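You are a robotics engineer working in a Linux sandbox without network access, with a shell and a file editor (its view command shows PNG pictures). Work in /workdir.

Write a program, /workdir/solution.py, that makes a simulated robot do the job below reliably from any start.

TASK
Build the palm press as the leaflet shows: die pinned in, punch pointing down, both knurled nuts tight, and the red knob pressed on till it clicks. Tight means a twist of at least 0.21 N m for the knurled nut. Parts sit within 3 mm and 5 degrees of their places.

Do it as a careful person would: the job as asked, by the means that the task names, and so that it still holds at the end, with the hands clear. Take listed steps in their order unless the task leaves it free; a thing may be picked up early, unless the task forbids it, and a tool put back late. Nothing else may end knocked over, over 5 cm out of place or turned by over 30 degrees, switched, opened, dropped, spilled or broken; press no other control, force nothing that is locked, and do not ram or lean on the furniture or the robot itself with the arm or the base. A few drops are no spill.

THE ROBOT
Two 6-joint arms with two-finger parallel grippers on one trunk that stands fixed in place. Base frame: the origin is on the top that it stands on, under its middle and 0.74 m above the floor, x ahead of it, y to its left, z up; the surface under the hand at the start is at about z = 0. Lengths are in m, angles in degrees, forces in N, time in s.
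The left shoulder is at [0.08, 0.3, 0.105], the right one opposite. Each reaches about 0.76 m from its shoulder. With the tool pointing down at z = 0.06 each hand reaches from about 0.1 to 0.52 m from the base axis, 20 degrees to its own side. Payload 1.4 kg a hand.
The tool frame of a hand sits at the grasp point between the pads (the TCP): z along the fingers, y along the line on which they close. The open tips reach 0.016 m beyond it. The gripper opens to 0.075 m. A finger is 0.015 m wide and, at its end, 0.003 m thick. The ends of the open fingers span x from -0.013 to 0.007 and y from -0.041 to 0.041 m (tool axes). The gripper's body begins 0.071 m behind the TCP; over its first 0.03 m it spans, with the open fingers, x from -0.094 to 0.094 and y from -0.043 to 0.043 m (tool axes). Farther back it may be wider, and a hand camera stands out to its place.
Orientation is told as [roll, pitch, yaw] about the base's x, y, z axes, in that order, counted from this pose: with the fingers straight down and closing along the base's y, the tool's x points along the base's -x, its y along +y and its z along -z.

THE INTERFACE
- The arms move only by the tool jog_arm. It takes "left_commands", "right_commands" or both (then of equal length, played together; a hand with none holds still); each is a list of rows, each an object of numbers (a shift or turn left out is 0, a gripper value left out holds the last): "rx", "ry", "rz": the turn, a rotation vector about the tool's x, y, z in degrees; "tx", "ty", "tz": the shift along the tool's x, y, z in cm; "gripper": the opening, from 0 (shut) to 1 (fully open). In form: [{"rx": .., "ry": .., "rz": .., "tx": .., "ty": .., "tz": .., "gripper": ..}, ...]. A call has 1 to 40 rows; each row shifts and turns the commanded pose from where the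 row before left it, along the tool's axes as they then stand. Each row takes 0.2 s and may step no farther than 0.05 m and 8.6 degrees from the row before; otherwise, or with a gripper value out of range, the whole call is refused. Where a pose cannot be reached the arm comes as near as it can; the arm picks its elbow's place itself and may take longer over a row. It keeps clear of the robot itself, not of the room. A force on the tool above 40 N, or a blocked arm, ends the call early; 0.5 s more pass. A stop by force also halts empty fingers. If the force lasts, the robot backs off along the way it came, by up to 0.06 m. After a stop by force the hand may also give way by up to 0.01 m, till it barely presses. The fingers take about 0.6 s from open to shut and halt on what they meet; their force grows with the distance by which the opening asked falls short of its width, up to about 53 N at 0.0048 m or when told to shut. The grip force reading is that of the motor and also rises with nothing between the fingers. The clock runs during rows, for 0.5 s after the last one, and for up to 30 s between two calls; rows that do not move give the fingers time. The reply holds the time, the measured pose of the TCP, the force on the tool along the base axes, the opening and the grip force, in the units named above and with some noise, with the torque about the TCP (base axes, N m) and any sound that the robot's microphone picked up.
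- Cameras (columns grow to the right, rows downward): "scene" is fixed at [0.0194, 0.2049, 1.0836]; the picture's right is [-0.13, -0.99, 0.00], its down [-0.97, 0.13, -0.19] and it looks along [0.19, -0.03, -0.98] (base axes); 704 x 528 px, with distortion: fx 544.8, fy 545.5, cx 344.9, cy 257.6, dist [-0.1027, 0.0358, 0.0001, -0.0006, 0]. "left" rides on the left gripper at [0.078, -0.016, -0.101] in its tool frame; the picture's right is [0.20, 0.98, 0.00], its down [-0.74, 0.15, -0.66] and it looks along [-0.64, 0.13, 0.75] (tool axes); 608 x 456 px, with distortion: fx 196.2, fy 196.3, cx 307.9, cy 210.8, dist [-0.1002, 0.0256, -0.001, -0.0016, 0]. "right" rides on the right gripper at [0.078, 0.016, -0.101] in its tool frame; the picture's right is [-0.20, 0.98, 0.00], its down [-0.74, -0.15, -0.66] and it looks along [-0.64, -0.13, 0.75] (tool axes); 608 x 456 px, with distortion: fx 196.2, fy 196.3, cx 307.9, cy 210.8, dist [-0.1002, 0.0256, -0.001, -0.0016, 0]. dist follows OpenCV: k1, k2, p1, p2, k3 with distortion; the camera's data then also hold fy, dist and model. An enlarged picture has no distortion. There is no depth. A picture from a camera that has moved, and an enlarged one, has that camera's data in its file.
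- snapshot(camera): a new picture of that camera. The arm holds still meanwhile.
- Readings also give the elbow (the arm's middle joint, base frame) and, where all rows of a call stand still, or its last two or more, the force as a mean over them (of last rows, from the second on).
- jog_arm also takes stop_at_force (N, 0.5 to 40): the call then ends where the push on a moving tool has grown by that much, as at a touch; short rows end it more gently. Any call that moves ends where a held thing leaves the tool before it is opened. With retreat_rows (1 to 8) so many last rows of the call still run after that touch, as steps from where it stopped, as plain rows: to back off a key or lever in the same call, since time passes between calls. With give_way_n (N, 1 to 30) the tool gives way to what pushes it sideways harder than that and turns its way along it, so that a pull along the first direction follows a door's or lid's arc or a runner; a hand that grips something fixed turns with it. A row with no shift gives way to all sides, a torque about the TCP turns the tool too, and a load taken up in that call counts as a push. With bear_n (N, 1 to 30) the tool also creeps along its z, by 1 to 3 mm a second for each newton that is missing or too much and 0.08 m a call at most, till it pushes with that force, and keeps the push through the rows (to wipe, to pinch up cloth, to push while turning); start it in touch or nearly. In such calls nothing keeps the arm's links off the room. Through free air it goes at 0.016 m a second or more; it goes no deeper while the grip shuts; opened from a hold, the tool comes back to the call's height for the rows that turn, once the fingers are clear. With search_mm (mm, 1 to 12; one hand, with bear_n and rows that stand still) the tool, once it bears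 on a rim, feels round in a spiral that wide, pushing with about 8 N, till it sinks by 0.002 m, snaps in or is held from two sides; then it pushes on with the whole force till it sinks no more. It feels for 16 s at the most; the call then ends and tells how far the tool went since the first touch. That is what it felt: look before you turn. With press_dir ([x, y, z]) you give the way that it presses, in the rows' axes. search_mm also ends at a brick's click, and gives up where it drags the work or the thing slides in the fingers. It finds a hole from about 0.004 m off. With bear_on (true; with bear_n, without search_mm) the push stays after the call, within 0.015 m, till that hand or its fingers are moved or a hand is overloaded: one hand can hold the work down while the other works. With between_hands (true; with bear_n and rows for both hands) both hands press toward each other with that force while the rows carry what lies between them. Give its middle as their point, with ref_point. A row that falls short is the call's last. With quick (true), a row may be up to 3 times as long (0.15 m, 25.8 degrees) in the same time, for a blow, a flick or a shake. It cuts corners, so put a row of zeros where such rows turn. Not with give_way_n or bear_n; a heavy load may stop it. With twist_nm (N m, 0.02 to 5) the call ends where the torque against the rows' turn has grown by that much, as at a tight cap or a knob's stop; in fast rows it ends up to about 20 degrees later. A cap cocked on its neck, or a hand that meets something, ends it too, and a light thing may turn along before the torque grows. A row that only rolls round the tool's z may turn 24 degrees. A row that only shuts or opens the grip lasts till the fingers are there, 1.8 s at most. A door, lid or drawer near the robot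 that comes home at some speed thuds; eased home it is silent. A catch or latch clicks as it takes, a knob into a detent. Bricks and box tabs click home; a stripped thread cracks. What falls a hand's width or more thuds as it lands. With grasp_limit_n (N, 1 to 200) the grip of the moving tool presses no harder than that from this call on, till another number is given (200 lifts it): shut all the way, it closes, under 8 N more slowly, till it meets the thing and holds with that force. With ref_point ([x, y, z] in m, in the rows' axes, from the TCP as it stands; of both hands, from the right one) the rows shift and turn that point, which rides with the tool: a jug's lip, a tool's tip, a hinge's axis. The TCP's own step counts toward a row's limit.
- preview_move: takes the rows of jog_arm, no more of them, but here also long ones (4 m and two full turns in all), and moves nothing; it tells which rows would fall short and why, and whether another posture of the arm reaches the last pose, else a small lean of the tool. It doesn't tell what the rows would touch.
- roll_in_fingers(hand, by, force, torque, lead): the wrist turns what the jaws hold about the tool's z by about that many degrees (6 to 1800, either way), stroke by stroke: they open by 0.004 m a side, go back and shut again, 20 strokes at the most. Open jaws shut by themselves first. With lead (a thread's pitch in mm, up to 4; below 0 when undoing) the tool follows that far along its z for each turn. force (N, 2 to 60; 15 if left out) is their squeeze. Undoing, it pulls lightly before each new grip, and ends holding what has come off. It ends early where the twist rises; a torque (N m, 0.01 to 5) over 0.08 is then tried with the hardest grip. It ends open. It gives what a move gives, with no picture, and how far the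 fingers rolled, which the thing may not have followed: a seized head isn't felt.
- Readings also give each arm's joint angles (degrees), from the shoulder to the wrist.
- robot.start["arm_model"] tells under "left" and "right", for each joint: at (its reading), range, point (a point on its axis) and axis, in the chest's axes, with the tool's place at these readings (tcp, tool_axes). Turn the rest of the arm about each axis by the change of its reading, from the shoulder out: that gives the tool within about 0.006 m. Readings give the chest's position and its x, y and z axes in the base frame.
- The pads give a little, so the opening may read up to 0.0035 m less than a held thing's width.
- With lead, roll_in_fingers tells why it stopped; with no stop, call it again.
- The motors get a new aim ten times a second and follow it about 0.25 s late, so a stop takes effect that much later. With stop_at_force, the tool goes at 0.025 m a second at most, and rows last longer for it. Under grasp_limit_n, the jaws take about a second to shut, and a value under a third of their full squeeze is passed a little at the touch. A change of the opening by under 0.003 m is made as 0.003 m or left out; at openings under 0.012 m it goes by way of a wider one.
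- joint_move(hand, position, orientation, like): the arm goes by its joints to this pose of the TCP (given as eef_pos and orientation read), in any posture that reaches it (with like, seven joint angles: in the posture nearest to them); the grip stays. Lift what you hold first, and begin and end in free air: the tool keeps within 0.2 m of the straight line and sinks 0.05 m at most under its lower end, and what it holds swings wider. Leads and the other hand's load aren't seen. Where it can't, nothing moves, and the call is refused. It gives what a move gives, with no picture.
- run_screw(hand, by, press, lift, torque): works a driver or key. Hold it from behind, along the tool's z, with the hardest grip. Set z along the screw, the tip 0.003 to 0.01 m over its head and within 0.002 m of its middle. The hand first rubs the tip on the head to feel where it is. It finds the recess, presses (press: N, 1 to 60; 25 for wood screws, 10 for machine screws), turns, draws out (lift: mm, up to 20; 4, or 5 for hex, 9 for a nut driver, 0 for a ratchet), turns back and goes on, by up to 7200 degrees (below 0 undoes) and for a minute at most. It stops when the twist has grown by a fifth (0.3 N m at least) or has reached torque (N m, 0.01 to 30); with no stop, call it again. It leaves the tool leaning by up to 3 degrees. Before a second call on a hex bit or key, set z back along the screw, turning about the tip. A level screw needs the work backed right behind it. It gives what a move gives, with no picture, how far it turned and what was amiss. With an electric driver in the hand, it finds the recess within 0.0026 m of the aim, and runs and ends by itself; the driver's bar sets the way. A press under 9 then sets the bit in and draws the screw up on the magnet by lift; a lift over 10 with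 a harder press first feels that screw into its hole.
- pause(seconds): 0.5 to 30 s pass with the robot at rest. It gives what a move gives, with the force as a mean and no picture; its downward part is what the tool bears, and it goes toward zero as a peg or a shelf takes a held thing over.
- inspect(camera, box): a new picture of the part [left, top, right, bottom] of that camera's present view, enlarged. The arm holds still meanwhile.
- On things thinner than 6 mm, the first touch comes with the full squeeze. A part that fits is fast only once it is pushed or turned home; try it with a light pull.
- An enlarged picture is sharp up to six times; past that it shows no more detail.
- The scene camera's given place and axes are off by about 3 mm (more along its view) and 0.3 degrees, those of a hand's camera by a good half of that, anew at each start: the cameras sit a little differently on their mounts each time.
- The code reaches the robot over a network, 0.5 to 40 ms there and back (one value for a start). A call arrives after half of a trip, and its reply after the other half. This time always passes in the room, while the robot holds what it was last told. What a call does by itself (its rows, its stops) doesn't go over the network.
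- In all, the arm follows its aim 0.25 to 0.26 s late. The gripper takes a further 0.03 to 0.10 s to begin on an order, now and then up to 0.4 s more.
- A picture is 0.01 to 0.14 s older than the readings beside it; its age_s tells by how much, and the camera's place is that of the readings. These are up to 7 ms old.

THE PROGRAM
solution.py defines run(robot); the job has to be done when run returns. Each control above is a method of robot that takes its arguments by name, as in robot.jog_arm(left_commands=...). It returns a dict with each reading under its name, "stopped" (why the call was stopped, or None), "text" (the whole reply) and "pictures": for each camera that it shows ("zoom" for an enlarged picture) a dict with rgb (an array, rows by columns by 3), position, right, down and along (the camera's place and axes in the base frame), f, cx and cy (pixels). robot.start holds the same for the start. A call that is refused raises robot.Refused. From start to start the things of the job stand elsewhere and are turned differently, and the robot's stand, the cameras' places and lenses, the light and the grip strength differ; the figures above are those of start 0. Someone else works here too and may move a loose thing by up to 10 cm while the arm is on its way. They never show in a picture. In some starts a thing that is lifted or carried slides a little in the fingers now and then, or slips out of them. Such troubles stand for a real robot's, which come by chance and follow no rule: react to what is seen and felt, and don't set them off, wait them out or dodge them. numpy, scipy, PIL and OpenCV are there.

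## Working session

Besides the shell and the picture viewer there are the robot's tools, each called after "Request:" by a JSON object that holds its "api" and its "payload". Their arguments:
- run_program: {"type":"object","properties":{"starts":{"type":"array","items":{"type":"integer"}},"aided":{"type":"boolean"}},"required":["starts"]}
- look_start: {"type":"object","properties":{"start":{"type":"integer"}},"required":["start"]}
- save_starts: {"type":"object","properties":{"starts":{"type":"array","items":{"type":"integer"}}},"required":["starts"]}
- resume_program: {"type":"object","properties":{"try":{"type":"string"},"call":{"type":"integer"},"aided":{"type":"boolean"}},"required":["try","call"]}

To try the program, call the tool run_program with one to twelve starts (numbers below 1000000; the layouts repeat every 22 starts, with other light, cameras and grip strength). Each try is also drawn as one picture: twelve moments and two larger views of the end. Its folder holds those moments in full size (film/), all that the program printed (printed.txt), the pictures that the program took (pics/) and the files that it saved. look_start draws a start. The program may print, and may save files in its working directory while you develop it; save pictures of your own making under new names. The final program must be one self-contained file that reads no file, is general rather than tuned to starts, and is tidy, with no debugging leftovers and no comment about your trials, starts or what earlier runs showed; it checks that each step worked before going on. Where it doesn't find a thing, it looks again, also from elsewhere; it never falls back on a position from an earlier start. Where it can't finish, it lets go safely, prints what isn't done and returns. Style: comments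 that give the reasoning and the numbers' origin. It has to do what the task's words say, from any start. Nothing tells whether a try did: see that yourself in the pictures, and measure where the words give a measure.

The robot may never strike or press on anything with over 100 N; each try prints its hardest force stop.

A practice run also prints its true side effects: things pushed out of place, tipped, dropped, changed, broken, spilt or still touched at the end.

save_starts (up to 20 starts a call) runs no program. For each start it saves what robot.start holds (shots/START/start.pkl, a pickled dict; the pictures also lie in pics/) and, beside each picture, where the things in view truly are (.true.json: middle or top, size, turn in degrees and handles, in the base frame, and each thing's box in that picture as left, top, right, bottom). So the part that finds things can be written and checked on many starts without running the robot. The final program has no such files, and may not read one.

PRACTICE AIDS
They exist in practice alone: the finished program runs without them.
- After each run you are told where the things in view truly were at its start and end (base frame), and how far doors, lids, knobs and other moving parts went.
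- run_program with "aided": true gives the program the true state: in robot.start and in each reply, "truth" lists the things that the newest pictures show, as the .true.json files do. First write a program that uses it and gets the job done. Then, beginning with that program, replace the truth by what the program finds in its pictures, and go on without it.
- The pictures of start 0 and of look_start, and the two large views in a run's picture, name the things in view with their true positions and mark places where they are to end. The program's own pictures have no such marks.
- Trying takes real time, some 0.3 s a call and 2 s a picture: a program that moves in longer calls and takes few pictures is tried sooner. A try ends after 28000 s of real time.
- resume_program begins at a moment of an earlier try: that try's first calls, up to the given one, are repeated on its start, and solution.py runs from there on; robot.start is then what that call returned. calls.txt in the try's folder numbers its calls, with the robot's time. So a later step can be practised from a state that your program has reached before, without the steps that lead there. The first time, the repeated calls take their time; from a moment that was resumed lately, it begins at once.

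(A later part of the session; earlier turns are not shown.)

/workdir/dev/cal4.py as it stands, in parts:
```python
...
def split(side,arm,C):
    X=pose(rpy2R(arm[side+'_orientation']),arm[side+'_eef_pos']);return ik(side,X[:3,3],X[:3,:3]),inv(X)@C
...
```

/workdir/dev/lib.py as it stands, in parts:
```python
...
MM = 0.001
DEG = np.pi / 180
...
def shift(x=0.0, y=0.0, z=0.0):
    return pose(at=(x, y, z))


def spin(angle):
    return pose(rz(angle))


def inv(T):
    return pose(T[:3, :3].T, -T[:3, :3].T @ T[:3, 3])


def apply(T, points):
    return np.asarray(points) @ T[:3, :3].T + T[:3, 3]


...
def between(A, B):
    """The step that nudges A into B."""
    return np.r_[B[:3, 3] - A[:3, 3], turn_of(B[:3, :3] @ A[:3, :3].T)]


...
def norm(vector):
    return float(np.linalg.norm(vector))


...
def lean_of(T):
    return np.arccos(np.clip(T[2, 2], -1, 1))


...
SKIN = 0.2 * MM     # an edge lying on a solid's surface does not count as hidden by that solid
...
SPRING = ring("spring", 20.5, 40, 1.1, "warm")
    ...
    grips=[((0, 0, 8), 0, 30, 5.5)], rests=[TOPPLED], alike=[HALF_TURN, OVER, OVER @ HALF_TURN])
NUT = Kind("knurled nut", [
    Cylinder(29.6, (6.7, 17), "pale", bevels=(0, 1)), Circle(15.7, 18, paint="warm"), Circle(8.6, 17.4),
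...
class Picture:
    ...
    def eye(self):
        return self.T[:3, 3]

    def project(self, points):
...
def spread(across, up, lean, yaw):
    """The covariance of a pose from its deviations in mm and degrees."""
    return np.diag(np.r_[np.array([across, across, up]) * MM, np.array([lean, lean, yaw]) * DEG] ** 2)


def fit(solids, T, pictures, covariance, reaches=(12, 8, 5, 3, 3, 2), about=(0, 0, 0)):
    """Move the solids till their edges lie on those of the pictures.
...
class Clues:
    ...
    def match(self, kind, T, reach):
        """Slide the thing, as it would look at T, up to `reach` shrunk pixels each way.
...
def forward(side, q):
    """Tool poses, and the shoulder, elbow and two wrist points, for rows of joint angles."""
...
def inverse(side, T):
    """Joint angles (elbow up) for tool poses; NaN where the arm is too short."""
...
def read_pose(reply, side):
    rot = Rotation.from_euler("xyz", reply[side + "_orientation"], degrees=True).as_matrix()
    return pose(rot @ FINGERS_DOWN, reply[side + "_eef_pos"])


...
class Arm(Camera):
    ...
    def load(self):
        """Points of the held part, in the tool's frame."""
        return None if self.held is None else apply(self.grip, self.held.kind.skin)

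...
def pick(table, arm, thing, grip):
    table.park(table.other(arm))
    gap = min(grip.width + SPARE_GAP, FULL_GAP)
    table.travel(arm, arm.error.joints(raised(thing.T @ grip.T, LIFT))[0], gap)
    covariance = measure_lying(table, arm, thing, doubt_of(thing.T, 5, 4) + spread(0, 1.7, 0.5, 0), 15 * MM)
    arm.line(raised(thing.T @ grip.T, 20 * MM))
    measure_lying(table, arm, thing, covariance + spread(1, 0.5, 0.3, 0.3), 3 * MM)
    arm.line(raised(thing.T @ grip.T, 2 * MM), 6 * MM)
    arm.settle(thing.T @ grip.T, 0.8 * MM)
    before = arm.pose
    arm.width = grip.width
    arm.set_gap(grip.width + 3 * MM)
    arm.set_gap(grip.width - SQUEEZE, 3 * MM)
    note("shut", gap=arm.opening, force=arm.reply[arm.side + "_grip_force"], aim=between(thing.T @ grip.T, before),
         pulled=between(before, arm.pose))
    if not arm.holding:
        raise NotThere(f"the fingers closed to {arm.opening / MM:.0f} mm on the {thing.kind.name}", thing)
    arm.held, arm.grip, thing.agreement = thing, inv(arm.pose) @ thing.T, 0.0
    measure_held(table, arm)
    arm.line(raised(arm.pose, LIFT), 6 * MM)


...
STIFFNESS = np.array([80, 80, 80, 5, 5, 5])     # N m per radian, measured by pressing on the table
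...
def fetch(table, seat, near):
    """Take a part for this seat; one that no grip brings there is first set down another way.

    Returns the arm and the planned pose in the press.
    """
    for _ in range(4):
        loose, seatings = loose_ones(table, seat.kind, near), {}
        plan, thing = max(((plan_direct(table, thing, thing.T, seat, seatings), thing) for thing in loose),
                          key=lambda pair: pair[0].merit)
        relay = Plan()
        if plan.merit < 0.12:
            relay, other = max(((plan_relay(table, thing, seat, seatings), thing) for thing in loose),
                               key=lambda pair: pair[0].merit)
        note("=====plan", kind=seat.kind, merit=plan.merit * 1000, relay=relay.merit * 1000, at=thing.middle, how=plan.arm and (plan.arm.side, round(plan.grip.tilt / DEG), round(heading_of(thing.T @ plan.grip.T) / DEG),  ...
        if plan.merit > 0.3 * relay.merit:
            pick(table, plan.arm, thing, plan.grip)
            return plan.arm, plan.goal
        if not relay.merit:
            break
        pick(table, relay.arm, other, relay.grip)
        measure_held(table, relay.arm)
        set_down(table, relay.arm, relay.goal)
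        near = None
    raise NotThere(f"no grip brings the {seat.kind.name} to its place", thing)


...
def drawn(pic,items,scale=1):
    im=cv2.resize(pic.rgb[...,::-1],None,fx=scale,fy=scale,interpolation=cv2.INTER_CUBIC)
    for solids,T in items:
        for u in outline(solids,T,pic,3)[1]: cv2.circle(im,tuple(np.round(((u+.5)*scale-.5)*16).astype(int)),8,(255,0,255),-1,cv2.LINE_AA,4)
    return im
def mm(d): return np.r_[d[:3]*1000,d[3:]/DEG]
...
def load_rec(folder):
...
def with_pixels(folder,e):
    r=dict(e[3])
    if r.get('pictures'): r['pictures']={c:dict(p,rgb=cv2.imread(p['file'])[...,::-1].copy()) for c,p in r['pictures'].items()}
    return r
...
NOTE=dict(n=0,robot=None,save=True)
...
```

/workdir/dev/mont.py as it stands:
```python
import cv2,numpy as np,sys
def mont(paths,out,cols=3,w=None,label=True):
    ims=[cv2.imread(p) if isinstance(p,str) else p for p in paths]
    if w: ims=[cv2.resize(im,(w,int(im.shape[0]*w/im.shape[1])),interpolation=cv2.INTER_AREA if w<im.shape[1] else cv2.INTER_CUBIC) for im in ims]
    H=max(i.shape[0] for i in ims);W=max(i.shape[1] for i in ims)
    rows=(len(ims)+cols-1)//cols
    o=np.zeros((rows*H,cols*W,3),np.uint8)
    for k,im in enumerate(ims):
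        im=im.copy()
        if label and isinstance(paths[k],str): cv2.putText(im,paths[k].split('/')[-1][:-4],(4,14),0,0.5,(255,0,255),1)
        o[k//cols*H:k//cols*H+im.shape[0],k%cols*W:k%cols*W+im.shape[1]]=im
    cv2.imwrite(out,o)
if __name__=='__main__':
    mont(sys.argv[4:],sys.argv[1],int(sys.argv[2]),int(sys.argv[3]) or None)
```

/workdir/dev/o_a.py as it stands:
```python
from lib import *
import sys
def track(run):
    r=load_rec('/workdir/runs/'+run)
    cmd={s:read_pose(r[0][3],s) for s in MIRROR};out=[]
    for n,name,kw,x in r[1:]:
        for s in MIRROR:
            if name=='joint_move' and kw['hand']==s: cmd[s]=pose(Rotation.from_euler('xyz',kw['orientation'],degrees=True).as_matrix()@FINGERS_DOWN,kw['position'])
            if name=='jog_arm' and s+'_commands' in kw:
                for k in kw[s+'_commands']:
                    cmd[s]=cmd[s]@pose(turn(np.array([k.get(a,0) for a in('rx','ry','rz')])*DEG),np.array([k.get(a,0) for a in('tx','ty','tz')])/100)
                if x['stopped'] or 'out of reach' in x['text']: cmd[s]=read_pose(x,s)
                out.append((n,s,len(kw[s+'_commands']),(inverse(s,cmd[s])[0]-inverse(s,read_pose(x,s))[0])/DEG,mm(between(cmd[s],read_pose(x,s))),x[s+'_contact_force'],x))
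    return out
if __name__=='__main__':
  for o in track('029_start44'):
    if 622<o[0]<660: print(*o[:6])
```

```bash
cd /workdir/dev; cat > o_b.py <<'E'
from o_a import *
rows=[]
for run in ['029_start44','029_start46','029_start47']:
    log=open('/workdir/runs/%s/log.txt'%run).read().split('\n')
    plans=[(int(l.split()[0]),l.split('plan ')[1].split(' merit')[0]) for l in log if '=====plan' in l]
    tr=track(run);prev={}
    for n,s,nr,lead,off,f,x in tr:
        q=inverse(s,read_pose(x,s))[0]
        kind=[k for m,k in plans if m<n][-1:] 
        held=kind[0] if kind and x[s+'_grip_force']>20 else 'none'
        if s in prev and nr>=10 and not x['stopped'] and np.abs(q-prev[s]).max()>8*DEG and not(held=='knurled nut' and abs(q-prev[s])[5]>40*DEG and abs(q-prev[s])[0]<10*DEG):
            T=forward(s,q+1e-4*np.eye(7,6))[0][:,2,3];J=(T[:6]-T[6])/1e-4
            rows.append((run+s,n,held,q,q-prev[s],lead,J,f))
        prev[s]=q
kinds=sorted({r[2] for r in rows}-{'none'});arms=sorted({r[0] for r in rows})
A=[];b=[];info=[]
for a,n,held,q,dq,lead,J,f in rows:
    for j in (1,2,3):
        if abs(dq[j])<4*DEG: continue
        v=np.zeros(len(kinds)+len(arms)*9);o=len(kinds)+arms.index(a)*9+(j-1)*3
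        v[o]=1;v[o+1]=np.sign(dq[j]);v[o+2]=J[j]
        if held!='none': v[kinds.index(held)]=J[j]/STIFFNESS[j]/DEG
        A.append(v);b.append(lead[j]);info.append((a,n,held,j))
A=np.array(A);b=np.array(b)
x=least_squares(lambda x:A@x-b,np.zeros(A.shape[1]),loss='soft_l1',f_scale=.2).x
print(dict(zip(kinds,x.round(2))))
for i,a in enumerate(arms): print(a,x[len(kinds)+i*9:][:9])
r=A@x-b;print(r.std(),[ (info[k],round(r[k],2)) for k in np.argsort(-abs(r))[:12]])
for k in kinds: print(k,[(r[1],r[7][2]) for r in rows if r[2]==k])
E
python3 o_b.py
```

```text
{'collar': np.float64(0.54), 'crosshead': np.float64(2.78), 'die': np.float64(2.1), 'die pin': np.float64(0.1), 'knob': np.float64(0.4), 'knurled nut': np.float64(0.48), 'push rod': np.float64(0.6), 'ram plate': np.float64(1.45), 'spacer': np.float64(0.35), 'spring': np.float64(0.62)}
029_start44left [-0.32  0.23 -2.38  0.12  0.46  0.8  -0.04  0.49 -1.79]
029_start44right [ 0.62  0.53  1.34 -0.18  0.55  0.25 -0.54  0.71 -7.48]
029_start46left [-0.57  0.26 -3.29 -0.37  0.42 -0.9  -0.16  0.41 -3.51]
029_start46right [ 0.03  0.52 -0.5  -0.51  0.44 -1.37 -0.25  0.63 -2.24]
029_start47left [-1.26 -0.01 -5.49  0.75  0.55  2.76 -0.32  0.63 -4.57]
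029_start47right [-0.49  0.26 -2.21 -0.98  0.44 -3.6  -0.29  0.55 -2.51]
0.45754214740732474 [(('029_start47left', 436, 'ram plate', 2), np.float64(2.29)), (('029_start47left', 357, 'spring', 2), np.float64(-1.47)), (('029_start47right', 638, 'crosshead', 1), np.float64(1.47)), (('029_start47left', 219, 'none', 3), np.float64(1.46)), (('029_start47left', 230, 'collar', 3), np.float64(1.42)), (('029_start44right', 591, 'spacer', 3), np.float64(1.35)), (('029_start44left', 172, 'die pin', 2), np.float64(1.35)), (('029_start44left', 817, 'none', 3), np.float64(-1.32)), (('029_start47left', 419, 'none', 2), np.float64(1.32)), (('029_start44right', 640, 'crosshead', 1), np.float64(1.29)), (('029_start46right', 763, 'knurled nut', 3), np.float64(1.25)), (('029_start44left', 1061, 'none', 2), np.float64(-1.23))]
collar [(223, -3.2), (224, 1.0), (276, -2.8), (277, 1.2), (236, -1.6), (237, 0.6), (283, -2.6), (284, -2.2), (229, -3.1), (230, -0.2), (271, -2.0), (272, 0.8)]
crosshead [(639, -4.2), (640, -6.7), (669, -6.8), (675, -1.8), (700, -6.0), (701, -7.2), (611, -6.8), (612, -6.4), (637, -5.7), (638, -6.8)]
die [(101, -5.5), (103, -3.6), (125, -6.1), (126, -0.8), (141, -5.7), (142, -1.4), (136, -5.8), (137, -5.4)]
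die pin [(172, -1.1), (173, 2.3), (183, -2.3), (184, 0.9), (179, -2.0), (180, 1.8)]
knob [(1072, -2.5), (1073, 0.5), (925, -2.8), (926, -3.4), (952, -2.9), (953, -3.2)]
knurled nut [(767, -2.9), (768, 0.1), (910, -4.1), (911, -2.8), (649, -2.2), (650, 1.0), (762, -2.6), (763, -2.0), (781, 1.0), (785, -1.4), (789, 1.0), (793, 0.1), (797, 0.1), (801, 0.9), (805, 0.6), (809, -0.5), (813, 1.0), (817, 0.0), (821, 0.3), (825, 0.8), (829, 2.4), (833, 0.4), (837, -1.2), (674, -2.6), (675, 1.1), (694, -5.3), (698, -0.8), (702, -0.7), (706, -0.3), (710, -0.4), (714, 0.0), (718, -0.2), (722, -1.3), (726, 0.2), (730, 0.1), (734, -0.2), (738, -1.6), (742, 1.1), (746, -1.2), (750, -0.2), (754, 0.5), (758, -0.4), (791, 1.7), (792, 1.4)]
push rod [(1032, -3.5), (1033, -0.1), (873, -3.6), (874, 0.1), (900, -2.6), (901, 1.0)]
ram plate [(471, -4.1), (473, -1.4), (494, -3.6), (495, -5.4), (450, -4.6), (452, -2.6), (475, -4.2), (476, -5.7), (435, -3.0), (436, -4.2)]
spacer [(544, -2.2), (545, 2.2), (590, -2.5), (591, 1.9), (520, -2.0), (521, 3.1), (564, -2.9), (565, -1.6), (484, -2.6), (485, 0.2), (533, -3.1), (534, 2.3)]
spring [(315, -2.0), (316, 1.4), (351, 2.0), (375, -3.5), (376, 1.7), (425, -1.8), (426, -4.6), (333, -2.6), (334, 1.5), (395, -2.7), (396, -1.6), (316, -2.9), (317, 1.8), (356, -2.2), (357, 1.7), (381, -2.8)]
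```

```bash
cd /workdir/runs; grep -h -E "(held|slid|lying|after)#.* spring" 029_start44/log.txt 029_start47/log.txt | cut -c1-150; cd /workdir/dev; python3 - <<'E'
import re,subprocess
fs=[]
for run in ('029_start44','029_start47'):
    for l in open(f'/workdir/runs/{run}/log.txt'):
        m=re.match(r'\d+ (held|slid)#(\d+) spring',l)
        if m: fs.append(f'/workdir/runs/{run}/n/{int(m[2]):03d}_{m[1]}.jpg')
from mont import mont
mont(fs[:12],'/workdir/view/a.png',4,450)
E
```

```text
307 lying#142 spring merit=0.92 ag=0.57 moved=[ 1.07 -2.1   2.14  0.13 -0.49 -0.02] at=[481.4  394.96  22.16]
309 lying#144 spring merit=0.89 ag=0.49 moved=[ 1.26 -1.65 -0.55  0.33 -0.43  0.1 ] at=[482.51 393.2   21.6 ]
314 held#145 spring ag=0.57 moved=[ 1.45  0.41 -0.32 -1.28  0.17 -0.02] grip=[-0.66  0.82  6.24]
314 slid#146 spring ag=0.57 moved=[ 1.45  0.41 -0.32 -1.28  0.17 -0.02] grip=[-0.66  0.82  6.24]
317 held#147 spring ag=0.45 moved=[-0.12 -0.04  0.15 -0.38  0.73  0.  ] grip=[-0.78  0.97  6.13]
317 slid#148 spring ag=0.51 moved=[ 5.69 -3.01 -4.29 -2.84 -5.2  -0.13] grip=[-3.22  0.94 11.88]
323 held#152 spring ag=0.47 moved=[ 0.15  0.05 -0.34  0.3   0.17 -0.  ] grip=[-3.35  0.99 12.26]
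335 held#156 spring ag=0.49 moved=[ 0.14 -0.16 -0.16 -0.06  0.06 -0.  ] grip=[-3.52  0.94 12.47]
341 held#160 spring ag=0.45 moved=[ 0.07 -0.12  0.02 -0.15 -0.12  0.  ] grip=[-3.58  0.9  12.46]
367 lying#164 spring merit=0.94 ag=0.65 moved=[-6.52  4.56  0.28 -0.53  0.8  -0.73] at=[133.17  44.99  20.44]
369 lying#166 spring merit=0.89 ag=0.44 moved=[-1.38 -0.84 -0.45  0.06  0.04 -0.01] at=[131.8   44.13  19.99]
374 held#167 spring ag=0.48 moved=[ 0.62 -0.13 -0.36 -0.83  0.25 -0.01] grip=[0.26 0.23 4.31]
377 held#168 spring ag=0.46 moved=[ 0.12 -0.3   0.08 -0.34 -0.46 -0.  ] grip=[0.19 0.06 4.25]
383 held#172 spring ag=0.52 moved=[ 0.62 -0.47 -0.21 -0.52 -0.41  0.  ] grip=[-0.29  0.05  4.62]
413 after#179 spring ag=0.67 off=[-1.1  -0.13 -0.5   0.07  0.61  0.  ] shown=0.76
415 lying#180 spring merit=0.94 ag=0.64 moved=[ 0.98 -2.68  0.11 -0.05 -0.03 -0.  ] at=[248.   207.22  20.2 ]
417 lying#182 spring merit=0.89 ag=0.51 moved=[-0.06 -0.39 -0.46  0.08 -0.37 -0.09] at=[247.8  206.8   19.75]
424 held#183 spring ag=0.43 moved=[ 0.78  0.42  0.27  0.23 -1.2   0.  ] grip=[-0.21 -0.1   3.92]
427 held#184 spring ag=0.37 moved=[-0.06  0.02 -0.08  0.49 -0.4  -0.  ] grip=[-0.15 -0.34  3.98]
433 held#188 spring ag=0.39 moved=[ 0.32 -0.11  0.06 -0.36 -0.4  -0.  ] grip=[-0.28 -0.2   3.95]
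461 after#195 spring ag=0.64 off=[-0.11  0.3  -1.03 -0.27 -0.29  0.  ] shown=0.80
308 lying#194 spring merit=0.90 ag=0.49 moved=[ 3.53 -1.41 -0.11  0.24 -0.67  0.04] at=[318.09 163.85  19.89]
310 lying#196 spring merit=0.87 ag=0.47 moved=[ 0.87 -0.04 -0.11 -0.13 -0.51 -0.03] at=[318.78 163.86  19.78]
315 held#197 spring ag=0.45 moved=[0.31 1.05 0.35 1.42 0.36 0.03] grip=[0.37 0.14 4.24]
318 held#198 spring ag=0.58 moved=[ 0.11 -0.03 -0.17  0.54 -0.06 -0.  ] grip=[0.23 0.05 4.48]
324 held#202 spring ag=0.58 moved=[-0.01  0.02 -0.01  0.26  0.39  0.  ] grip=[0.11 0.09 4.54]
346 after#209 spring ag=0.44 off=[-0.44  0.25  0.88  0.91  0.51 -0.  ] shown=0.76
348 lying#210 spring merit=0.90 ag=0.54 moved=[ 3.48 -1.17  1.25  0.24  0.08  0.03] at=[232.14 369.82  21.39]
350 lying#212 spring merit=0.89 ag=0.48 moved=[-0.1  -1.19 -0.41 -0.04 -0.13  0.06] at=[232.   368.64  20.98]
355 held#213 spring ag=0.52 moved=[ 1.95  3.01 -0.51  1.18 -1.37 -0.  ] grip=[-1.87  0.66  5.96]
355 slid#214 spring ag=0.59 moved=[ 2.4   2.81  0.92  7.25 -6.01  0.1 ] grip=[ 0.02 -0.16  4.02]
371 lying#215 spring merit=0.87 ag=0.61 moved=[ 0.95 -0.1  -0.46 -3.34 -2.53  0.42] at=[140.42  40.21  20.33]
373 lying#217 spring merit=0.85 ag=0.38 moved=[ 0.74  0.51 -0.62  0.02 -0.05  0.01] at=[141.14  40.71  19.72]
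378 held#218 spring ag=0.29 moved=[ 0.83 -0.17  0.36  1.68 -0.77 -0.09] grip=[-1.32  0.11  2.66]
382 held#219 spring ag=0.27 moved=[ 2.34 -1.92 -0.85  1.44  2.56  0.01] grip=[-3.68  0.76  5.55]
382 slid#220 spring ag=0.50 moved=[ 2.84 -2.36 -1.63  4.63  3.39  0.18] grip=[-4.73  0.69  7.18]
388 held#224 spring ag=0.53 moved=[-0.39  0.61  0.22  0.09  1.32  0.  ] grip=[-4.47  1.04  6.73]
418 after#230 spring ag=0.66 off=[-0.06 -0.05 -0.39 -0.92 -0.77  0.  ] shown=0.77
```

View /workdir/view/a.png

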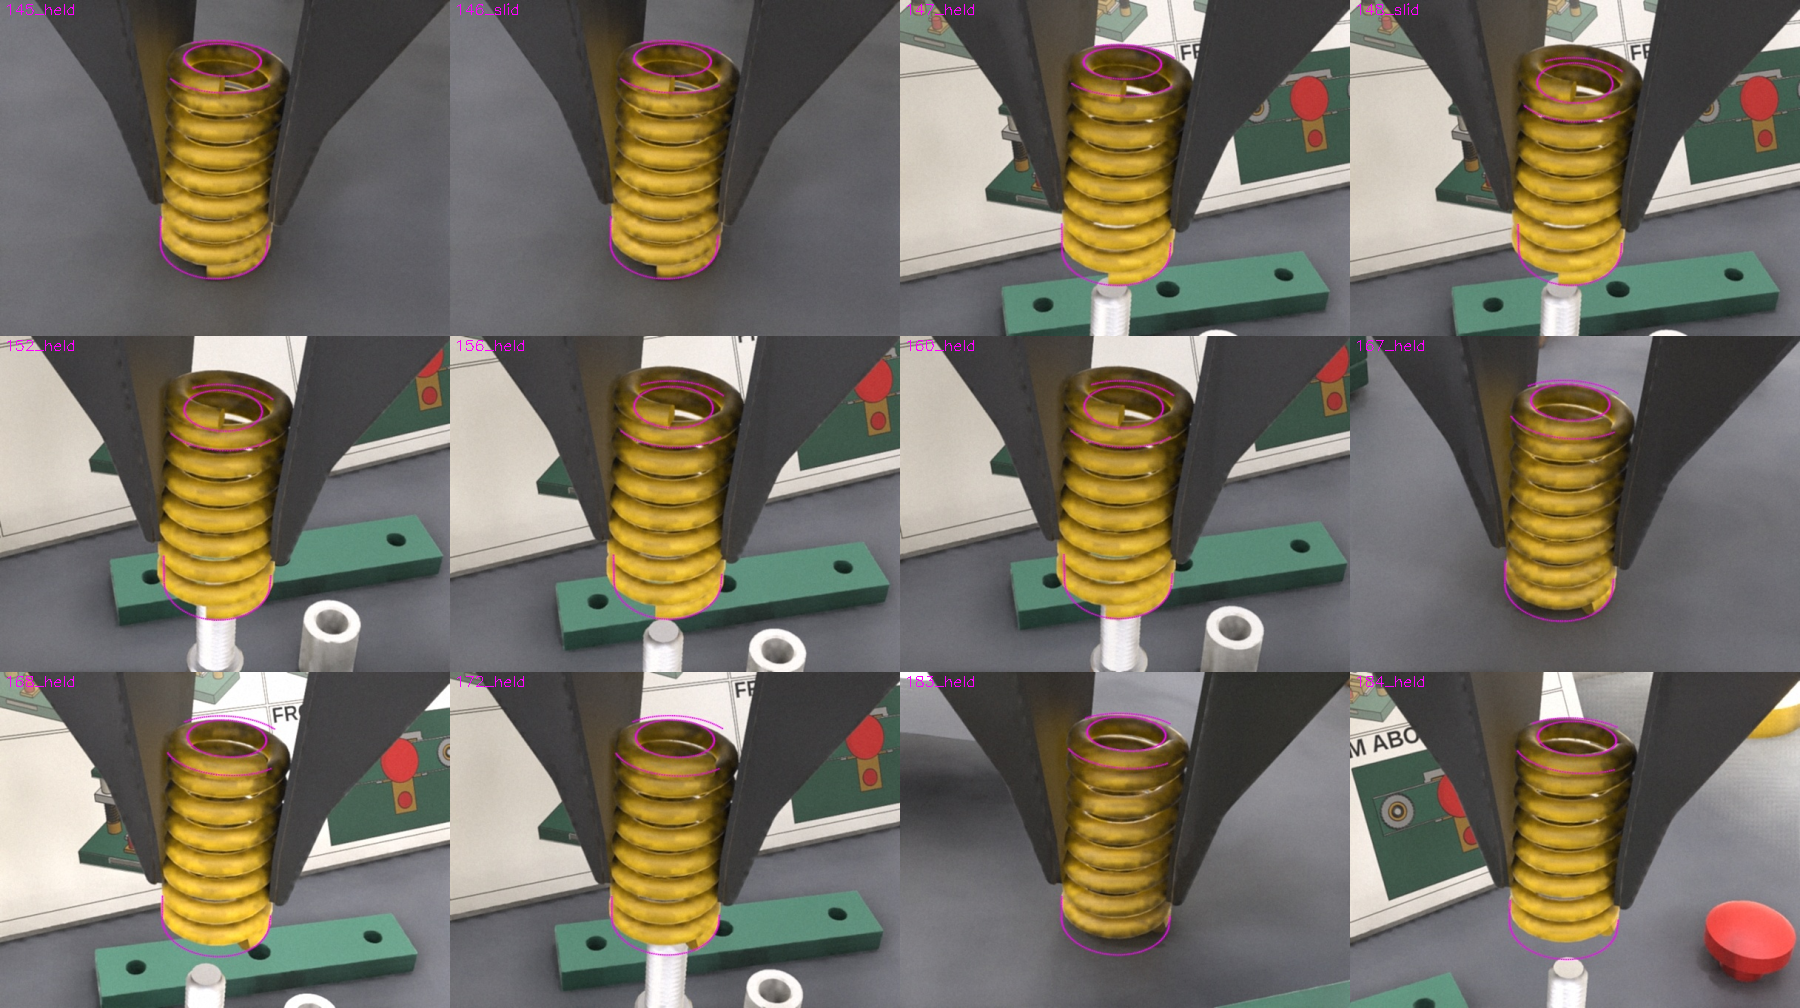

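```bash
cd /workdir/dev; cat > o_coil.py <<'E'
from lib import *
from mont import mont
import glob
class N: n=0
NOTE['robot']=N()
def held_pics(run,kind=None):
    rec=load_rec('/workdir/runs/'+run);out=[]
    for f in sorted(glob.glob('/workdir/runs/%s/h/*.pkl'%run),key=lambda f:int(f.split('/')[-1][:-4])):
        p,k,T0,T,tool=aid_U(open(f,'rb')).load();n=int(f.split('/')[-1][:-4])
        if kind and k is not kind: continue
        p.rgb=with_pixels(run,rec[n])['pictures']['zoom']['rgb'];p.smooth=cv2.GaussianBlur(p.rgb.astype(np.float32),(0,0),1.0)
        out.append((n,p,k,T0,T,tool))
    return out
import lib;aid_U=lib._U
class Coil(Cylinder):
    def __init__(self, diameter, height, wire, turns, hand=1):
        super().__init__(diameter, (0, height))
        self.wire, self.sweep = wire * MM / 2, turns * np.pi
        self.core, self.rise = self.radius - self.wire, hand*(height - wire) * MM / 2 / self.sweep

    def along(self, angle):
        return np.stack([-self.core * np.sin(angle), self.core * np.cos(angle),
                         self.z[1] / 2 + self.rise * angle], -1)

    def outline(self, eye, step):
        angle = np.arange(-self.sweep, self.sweep, 2 * step / self.core)
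        middle, run = self.along(angle), (self.along(angle + 1e-3) - self.along(angle)) * 1e3 / self.core
        side = np.cross(run, middle - eye)
        side *= self.wire / np.linalg.norm(side, axis=1, keepdims=True)
        return np.vstack([middle + side, middle - side]), np.vstack([run, run])

    def hides(self, eye, points):
        way = (eye - points) / np.linalg.norm(eye - points, axis=1, keepdims=True)
        ray = points[:, None] + np.arange(1, 30)[:, None] * MM * way[:, None]
        angle = np.arctan2(-ray[..., 0], ray[..., 1])
        angle += 2 * np.pi * np.round(((ray[..., 2] - self.z[1] / 2) / self.rise - angle) / (2 * np.pi))
        off = ray - self.along(np.clip(angle, -self.sweep, self.sweep))
        return (np.linalg.norm(off, axis=2) < self.wire - SKIN).any(1)
if __name__=='__main__':
    P=held_pics('029_start44',SPRING)+held_pics('029_start47',SPRING)
    print([p[0] for p in P])
    ims=[]
    for k in (0,5,8,15):
        n,p,_,T0,T,tool=P[k];ims.append(p.rgb[::-1,::-1,::-1].copy())
    mont(ims,'/workdir/view/a.png',2,900)
E
python3 o_coil.py
```

```text
[314, 317, 323, 335, 341, 374, 377, 383, 424, 427, 433, 315, 318, 324, 355, 378, 382, 388]
```

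View /workdir/view/a.png

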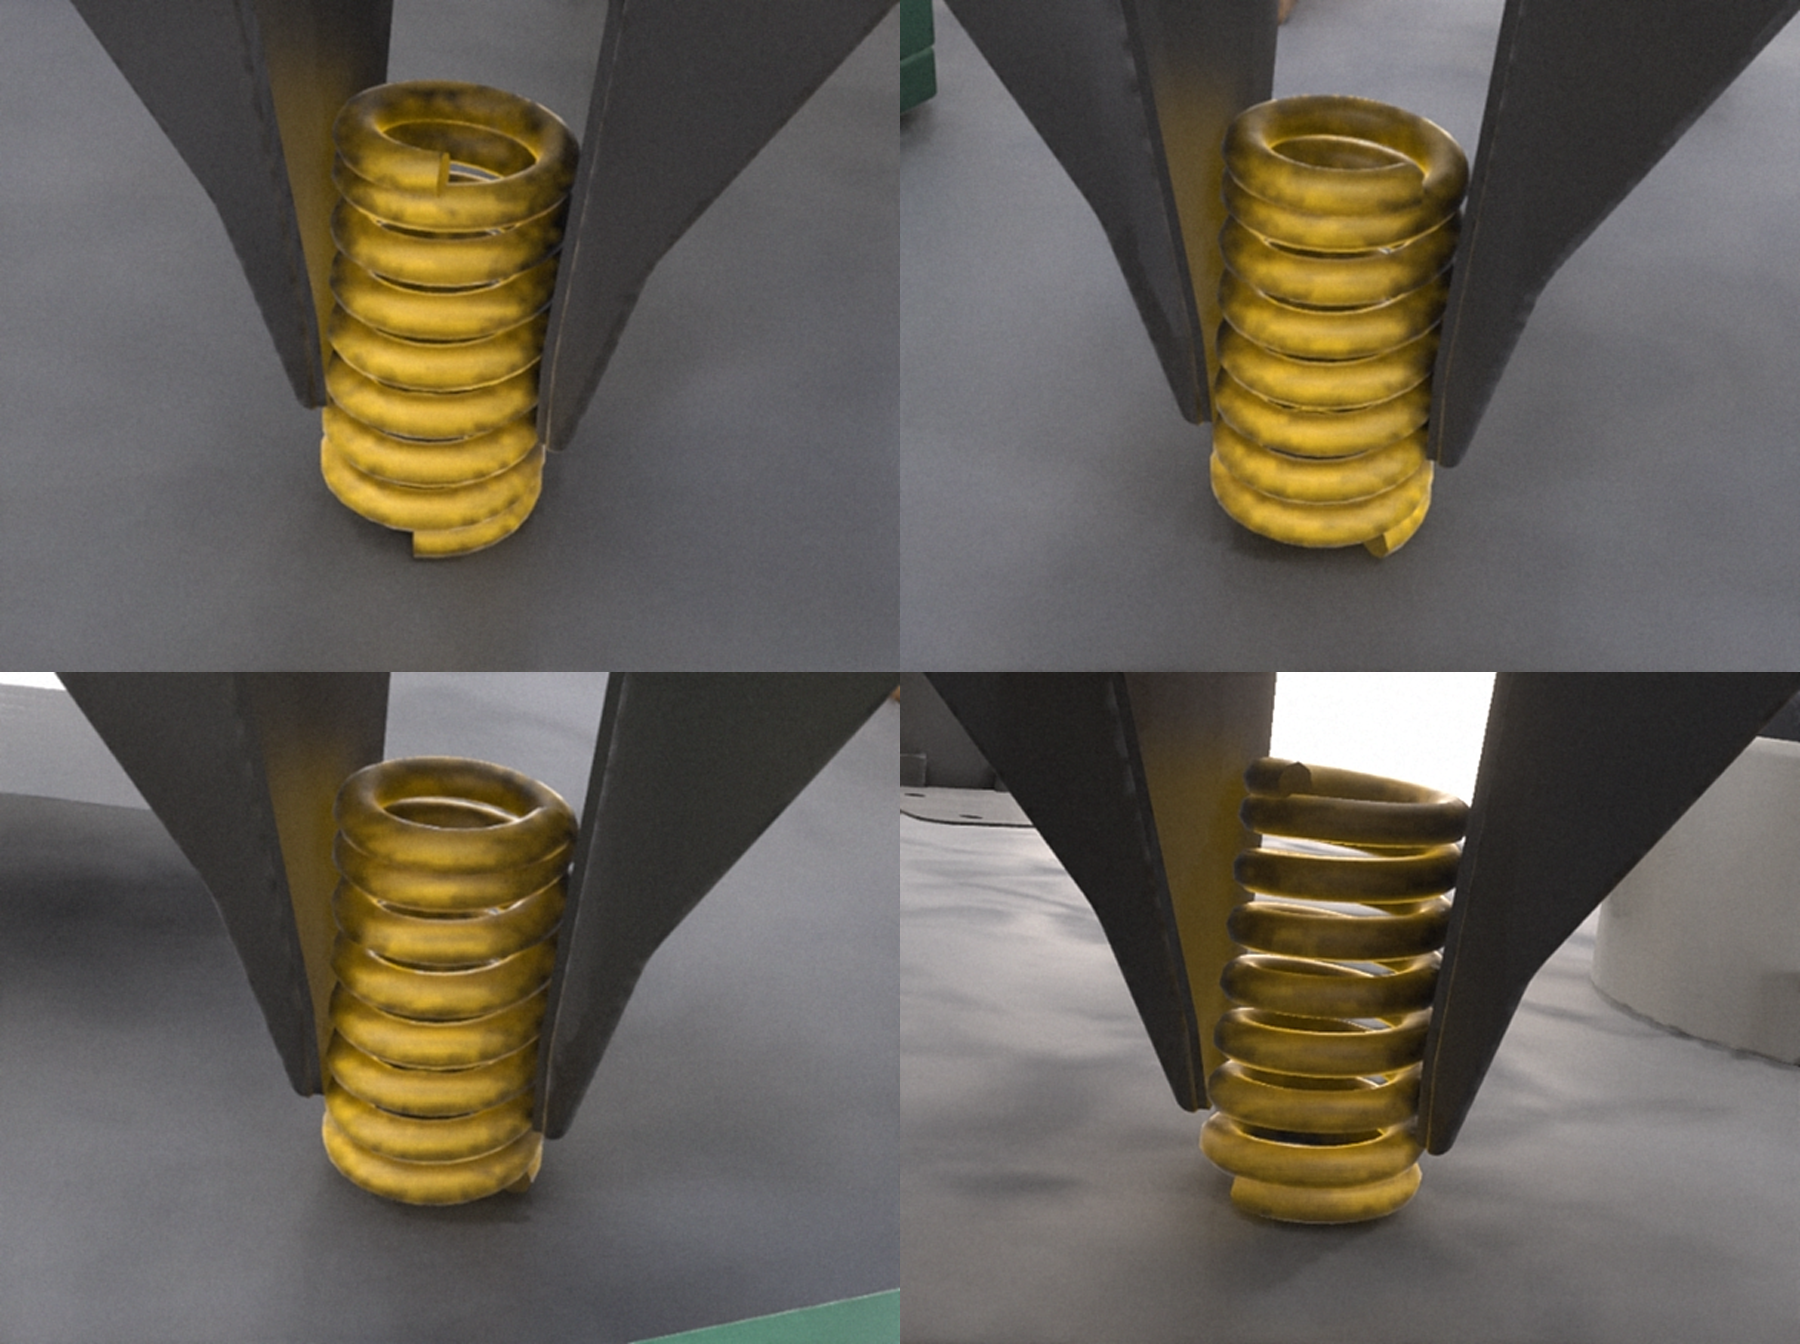

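```bash
cd /workdir/dev; cat > o_coil2.py <<'E'
from o_coil import *
class Coil(Cylinder):
    def __init__(self, diameter, wire, turns, heights):
        super().__init__(diameter, (heights[0] - wire / 2, heights[-1] + wire / 2))
        self.wire, self.angles, self.heights = wire * MM / 2, np.array(turns) * 2 * np.pi, np.array(heights) * MM

    def core(self, angle):
        angle, radius = np.clip(angle, 0, self.angles[-1]), self.radius - self.wire
        return np.stack([-radius * np.sin(angle), radius * np.cos(angle), np.interp(angle, self.angles, self.heights)], -1)

    def outline(self, eye, step):
        angle = np.arange(0.01, self.angles[-1], 2 * step / self.radius)
        middle = self.core(angle)
        run = (middle - self.core(angle - 0.01)) * 100 / self.radius
        side = np.cross(run, middle - eye)
        side *= self.wire / np.linalg.norm(side, axis=1, keepdims=True)
        return np.vstack([middle + side, middle - side]), np.vstack([run, run])

    def hides(self, eye, points):
        way = (eye - points) / np.linalg.norm(eye - points, axis=1, keepdims=True)
        ray = points[:, None] + np.arange(1, 30)[:, None] * MM * way[:, None]
        angle = np.arctan2(-ray[..., 0], ray[..., 1])
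        angle += 2 * np.pi * np.round((np.interp(ray[..., 2], self.heights, self.angles) - angle) / (2 * np.pi))
        return (np.linalg.norm(ray - self.core(angle), axis=2) < self.wire - SKIN).any(1)
def mk(x): 
    D,w,c,e,H=x
    return [Coil(D,w,(0,c,8-c,8),(20-H/2+w/2,20-H/2+w/2+c*e,20+H/2-w/2-c*e,20+H/2-w/2))]
if __name__=='__main__':
  P=held_pics('029_start44',SPRING)+held_pics('029_start47',SPRING)
  x=np.array([20.2,3.3,1,3.3,40]);S=mk(x);Ts={}
  for k in (0,5,8,11,14,15):
    n,p,_,T0,T,tool=P[k];t=time.time()
    res=[fit(S,T0@spin(a*DEG),[p],spread(1.5,1.0,1.5,30),(14,10,7,5,3,3,2),SPRING.middle) for a in range(0,360,45)]
    print(n,np.round([r[1] for r in res],2),time.time()-t);Ts[k]=max(res,key=lambda r:r[1])[0]
  def score(x):
    S=mk(x);r={k:fit(S,Ts[k],[P[k][1]],spread(1.5,1.0,1.5,30),(5,3,3,2),SPRING.middle) for k in Ts}
    return np.mean([v[1] for v in r.values()]),r
  best,r=score(x)
  for it in range(3):
    for i,st in enumerate(np.array([.3,.2,.15,.3,.6])/(1+it)):
      for sg in (1,-1):
        for _ in range(4):
          y=x.copy();y[i]+=sg*st;s,r2=score(y)
          if s>best: best,x,r=s,y,r2;Ts={k:v[0] for k,v in r.items()}
          else: break
    print(x,best,flush=True)
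  for k in Ts: print(P[k][0],r[k][1],mm(between(P[k][3]@shift(z=.02),Ts[k]@shift(z=.02)))[:3],apply(inv(P[k][5])@Ts[k],SPRING.middle)*1000,lean_of(Ts[k])/DEG)
  mont([drawn(P[k][1],[(mk(x),Ts[k])])[::-1,::-1].copy() for k in Ts],'/workdir/view/a.png',3,608)
E
timeout 550 python3 o_coil2.py
```

```text
314 [0.54 0.59 0.52 0.46 0.29 0.42 0.53 0.55] 0.5496432781219482
374 [0.6  0.62 0.62 0.64 0.56 0.37 0.36 0.59] 0.5410165786743164
424 [0.5  0.54 0.58 0.63 0.56 0.44 0.39 0.49] 0.50351881980896
315 [0.65 0.54 0.52 0.44 0.42 0.54 0.66 0.64] 0.39192867279052734
355 [0.66 0.63 0.65 0.51 0.35 0.51 0.55 0.56] 0.3728654384613037
378 [0.55 0.44 0.39 0.35 0.33 0.37 0.4  0.5 ] 0.423642635345459
[20.2  3.7  1.   3.3 40. ] 0.6837220568045016
[20.35  3.7   1.    3.15 40.  ] 0.7011136802184511
[20.25  3.7   1.    3.15 40.  ] 0.7066472432646669
314 0.7158590308370044 [-1.68 -1.15  2.12] [ 1.81 -0.26  2.66] 0.7515842642031301
374 0.750599520383693 [-0.3   1.67  1.3 ] [ 1.29 -0.38  2.15] 0.6477046107028734
424 0.7188264058679706 [0.4  0.46 1.09] [-0.61 -0.08  3.18] 0.6722329876299149
315 0.7450980392156863 [-1.94  1.58  1.17] [ 2.48 -0.15  2.55] 0.8443493176666611
355 0.6832579185520362 [-0.63 -0.87  1.52] [ 1.11 -0.31  2.66] 1.3912629543856054
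378 0.6262425447316103 [1.57 1.39 0.41] [ 0.4  -0.67  1.23] 4.469860811555717
```

View /workdir/view/a.png

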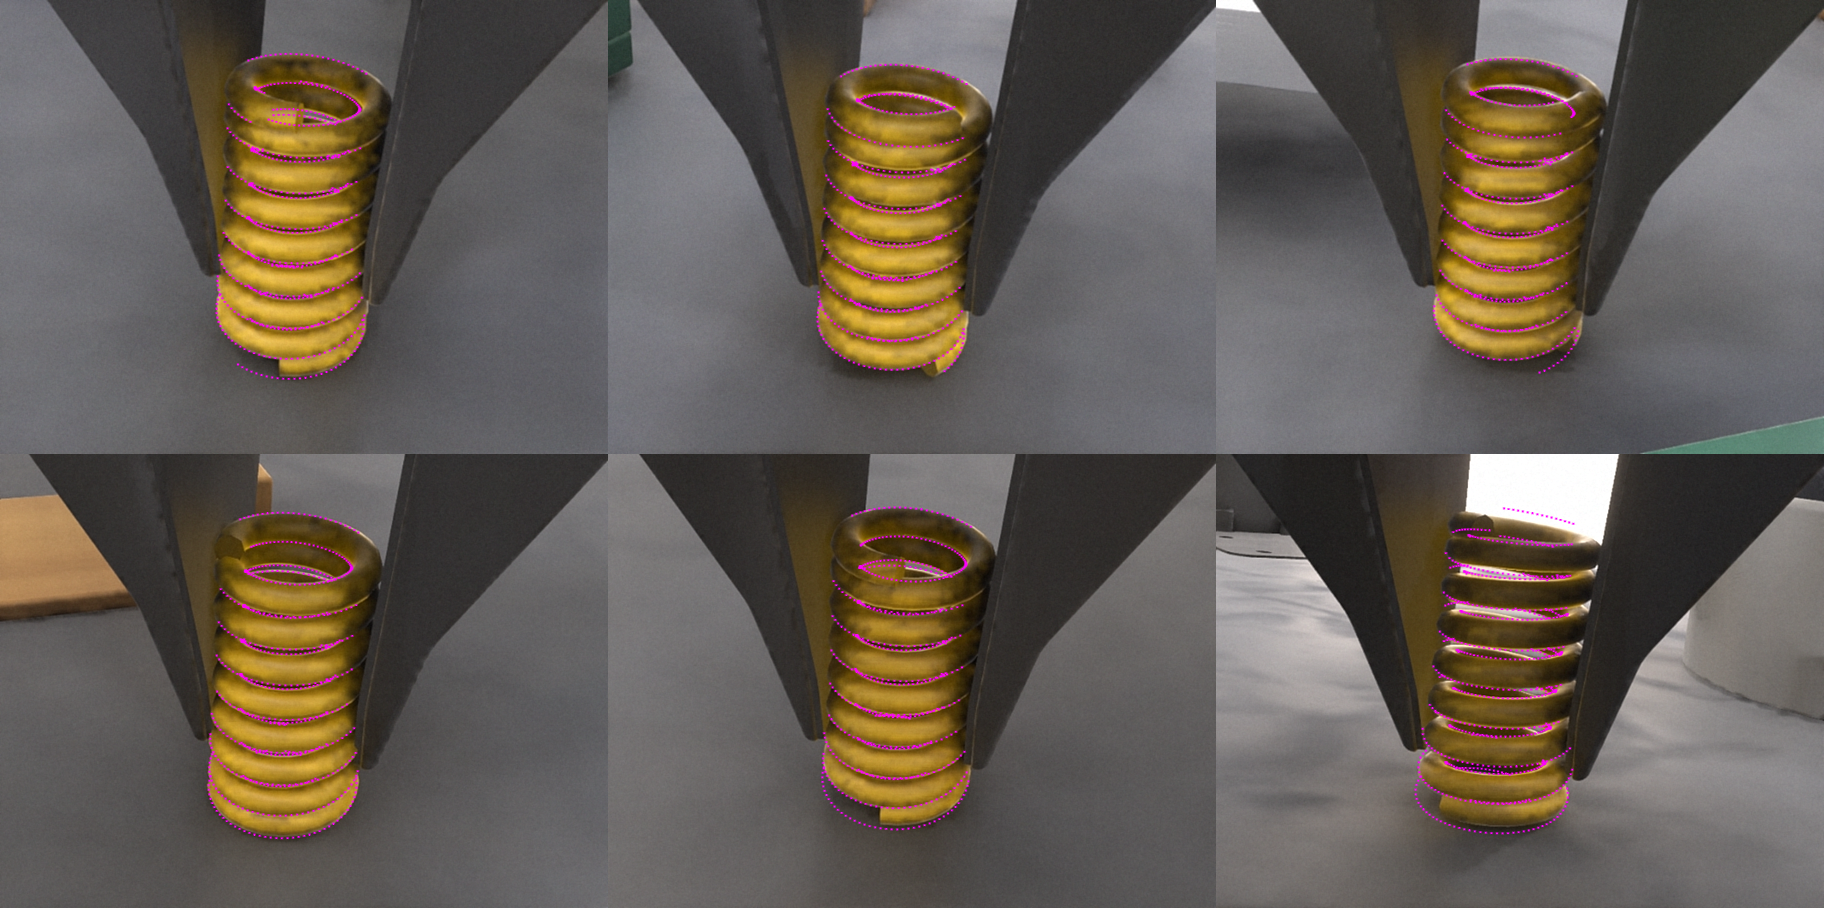

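```bash
cd /workdir/dev; cat > o_coil3.py <<'E'
from o_coil2 import *
P=held_pics('029_start44',SPRING)+held_pics('029_start47',SPRING)
ends={0:(414*608/900,543*608/900),5:(480*608/900,543*608/900),8:(522*608/900,511*608/900),15:(338*608/900,523*608/900),14:(273,362)}
x=np.array([20.55,3.7,1,3.0,40.]);Ts={}
for k,e in ends.items():
    n,p,_,T0,T,tool=P[k];e=np.array([607-e[0],455-e[1]]);c=mk(x)[0].core(np.array([0.]))
    a=min(range(0,360,3),key=lambda a:norm(p.project(apply(T0@spin(a*DEG),c))[0]-e)+.3*norm(apply(T0@spin(a*DEG),c)[0]-p.eye)*1000);Ts[k]=T0@spin(a*DEG);print(n,a)
T00=dict(Ts)
def score(x):
    S=mk(x);r={k:fit(S,Ts[k],[P[k][1]],spread(1.5,1.0,1.5,3),(7,5,3,3,2),SPRING.middle) for k in Ts}
    # scale: on average no nearer to the camera than when it stood on the table
    d=np.mean([norm(apply(r[k][0],SPRING.middle)-P[k][1].eye)-norm(apply(T00[k],SPRING.middle)-P[k][1].eye) for k in Ts])*1000
    return np.mean([v[1] for v in r.values()])-.004*d*d,r,d
best,r,d=score(x);print(best,d)
for it in range(4):
    for dx in list(np.diag([.3,.2,.15,.3,.6]))+[x*[1,1,0,1,1]*.008,np.array([0,0,0,.3,.6])]:
      for sg in (1,-1):
        for _ in range(4):
          y=x+sg*dx/(1+it);s,r2,d2=score(y)
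          if s>best: best,x,r,d=s,y,r2,d2;Ts={k:v[0] for k,v in r.items()}
          else: break
    print(x,best,d,flush=True)
for k in Ts: print(P[k][0],r[k][1],mm(between(T00[k]@shift(z=.02),Ts[k]@shift(z=.02))),apply(inv(P[k][5])@Ts[k],SPRING.middle)*1000,lean_of(Ts[k])/DEG)
mont([drawn(P[k][1],[(mk(x),Ts[k])])[::-1,::-1].copy() for k in Ts],'/workdir/view/a.png',3,608)
S=mk(x)
for k in Ts:
    res=[fit(S,T00[k]@spin(a*DEG),[P[k][1]],spread(1.5,1.0,1.5,20),(14,10,7,5,3,3,2),SPRING.middle) for a in range(0,360,45)]
    print(np.round([r[1] for r in res],2),mm(between(Ts[k]@shift(z=.02),max(res,key=lambda r:r[1])[0]@shift(z=.02))))
E
timeout 550 python3 o_coil3.py
```

```text
314 108
374 108
424 240
378 117
355 132
0.44325788678531763 0.21097515049290916
[20.41  3.93  1.    3.02 39.72] 0.571988736746657 -0.3574999481368524
[20.41  4.03  1.    3.02 39.72] 0.5761026098036669 -0.5357528225441222
[20.37  3.77  1.    2.93 39.63] 0.6781356529159549 -0.7616166714587702
[20.37  3.77  1.    2.93 39.63] 0.6781356529159549 -0.7616166714587702
314 0.5675675675675675 [-3.28 -1.    3.45 -2.89 -4.24 -0.82] [2.74 0.3  0.89] 5.713615845645626
374 0.7906403940886699 [-0.18  1.44  1.09  1.52  0.19 -0.95] [ 1.13 -0.32  2.43] 0.2638288146183575
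424 0.6778042959427207 [ 1.73  3.97 -1.25 -3.52  1.16 -2.09] [-3.27  0.51  6.67] 3.5348452970015996
378 0.6080808080808081 [ 0.31 -0.21  1.15  3.53 -3.01  0.74] [-1.62 -0.45  1.98] 4.604380754057393
355 0.7581863979848866 [-0.18 -0.23  2.13  0.5  -0.46 -0.56] [ 0.17 -0.18  2.36] 0.8394091135556491
[0.46 0.46 0.27 0.47 0.52 0.65 0.6  0.66] [  1.99  -0.07  -1.57   4.92   4.   -38.9 ]
[0.74 0.74 0.46 0.52 0.43 0.5  0.61 0.7 ] [ 0.02 -0.1  -0.09  0.    0.02 -1.89]
[0.43 0.34 0.47 0.65 0.66 0.65 0.6  0.73] [ -1.3   -3.79   2.61   2.59  -2.48 -34.8 ]
[0.45 0.35 0.33 0.37 0.43 0.47 0.48 0.49] [  0.18   0.32  -0.32  -3.9   -2.25 -37.83]
[0.44 0.35 0.5  0.61 0.63 0.61 0.65 0.68] [  0.08   0.12  -0.54   0.44   0.47 -36.34]
```

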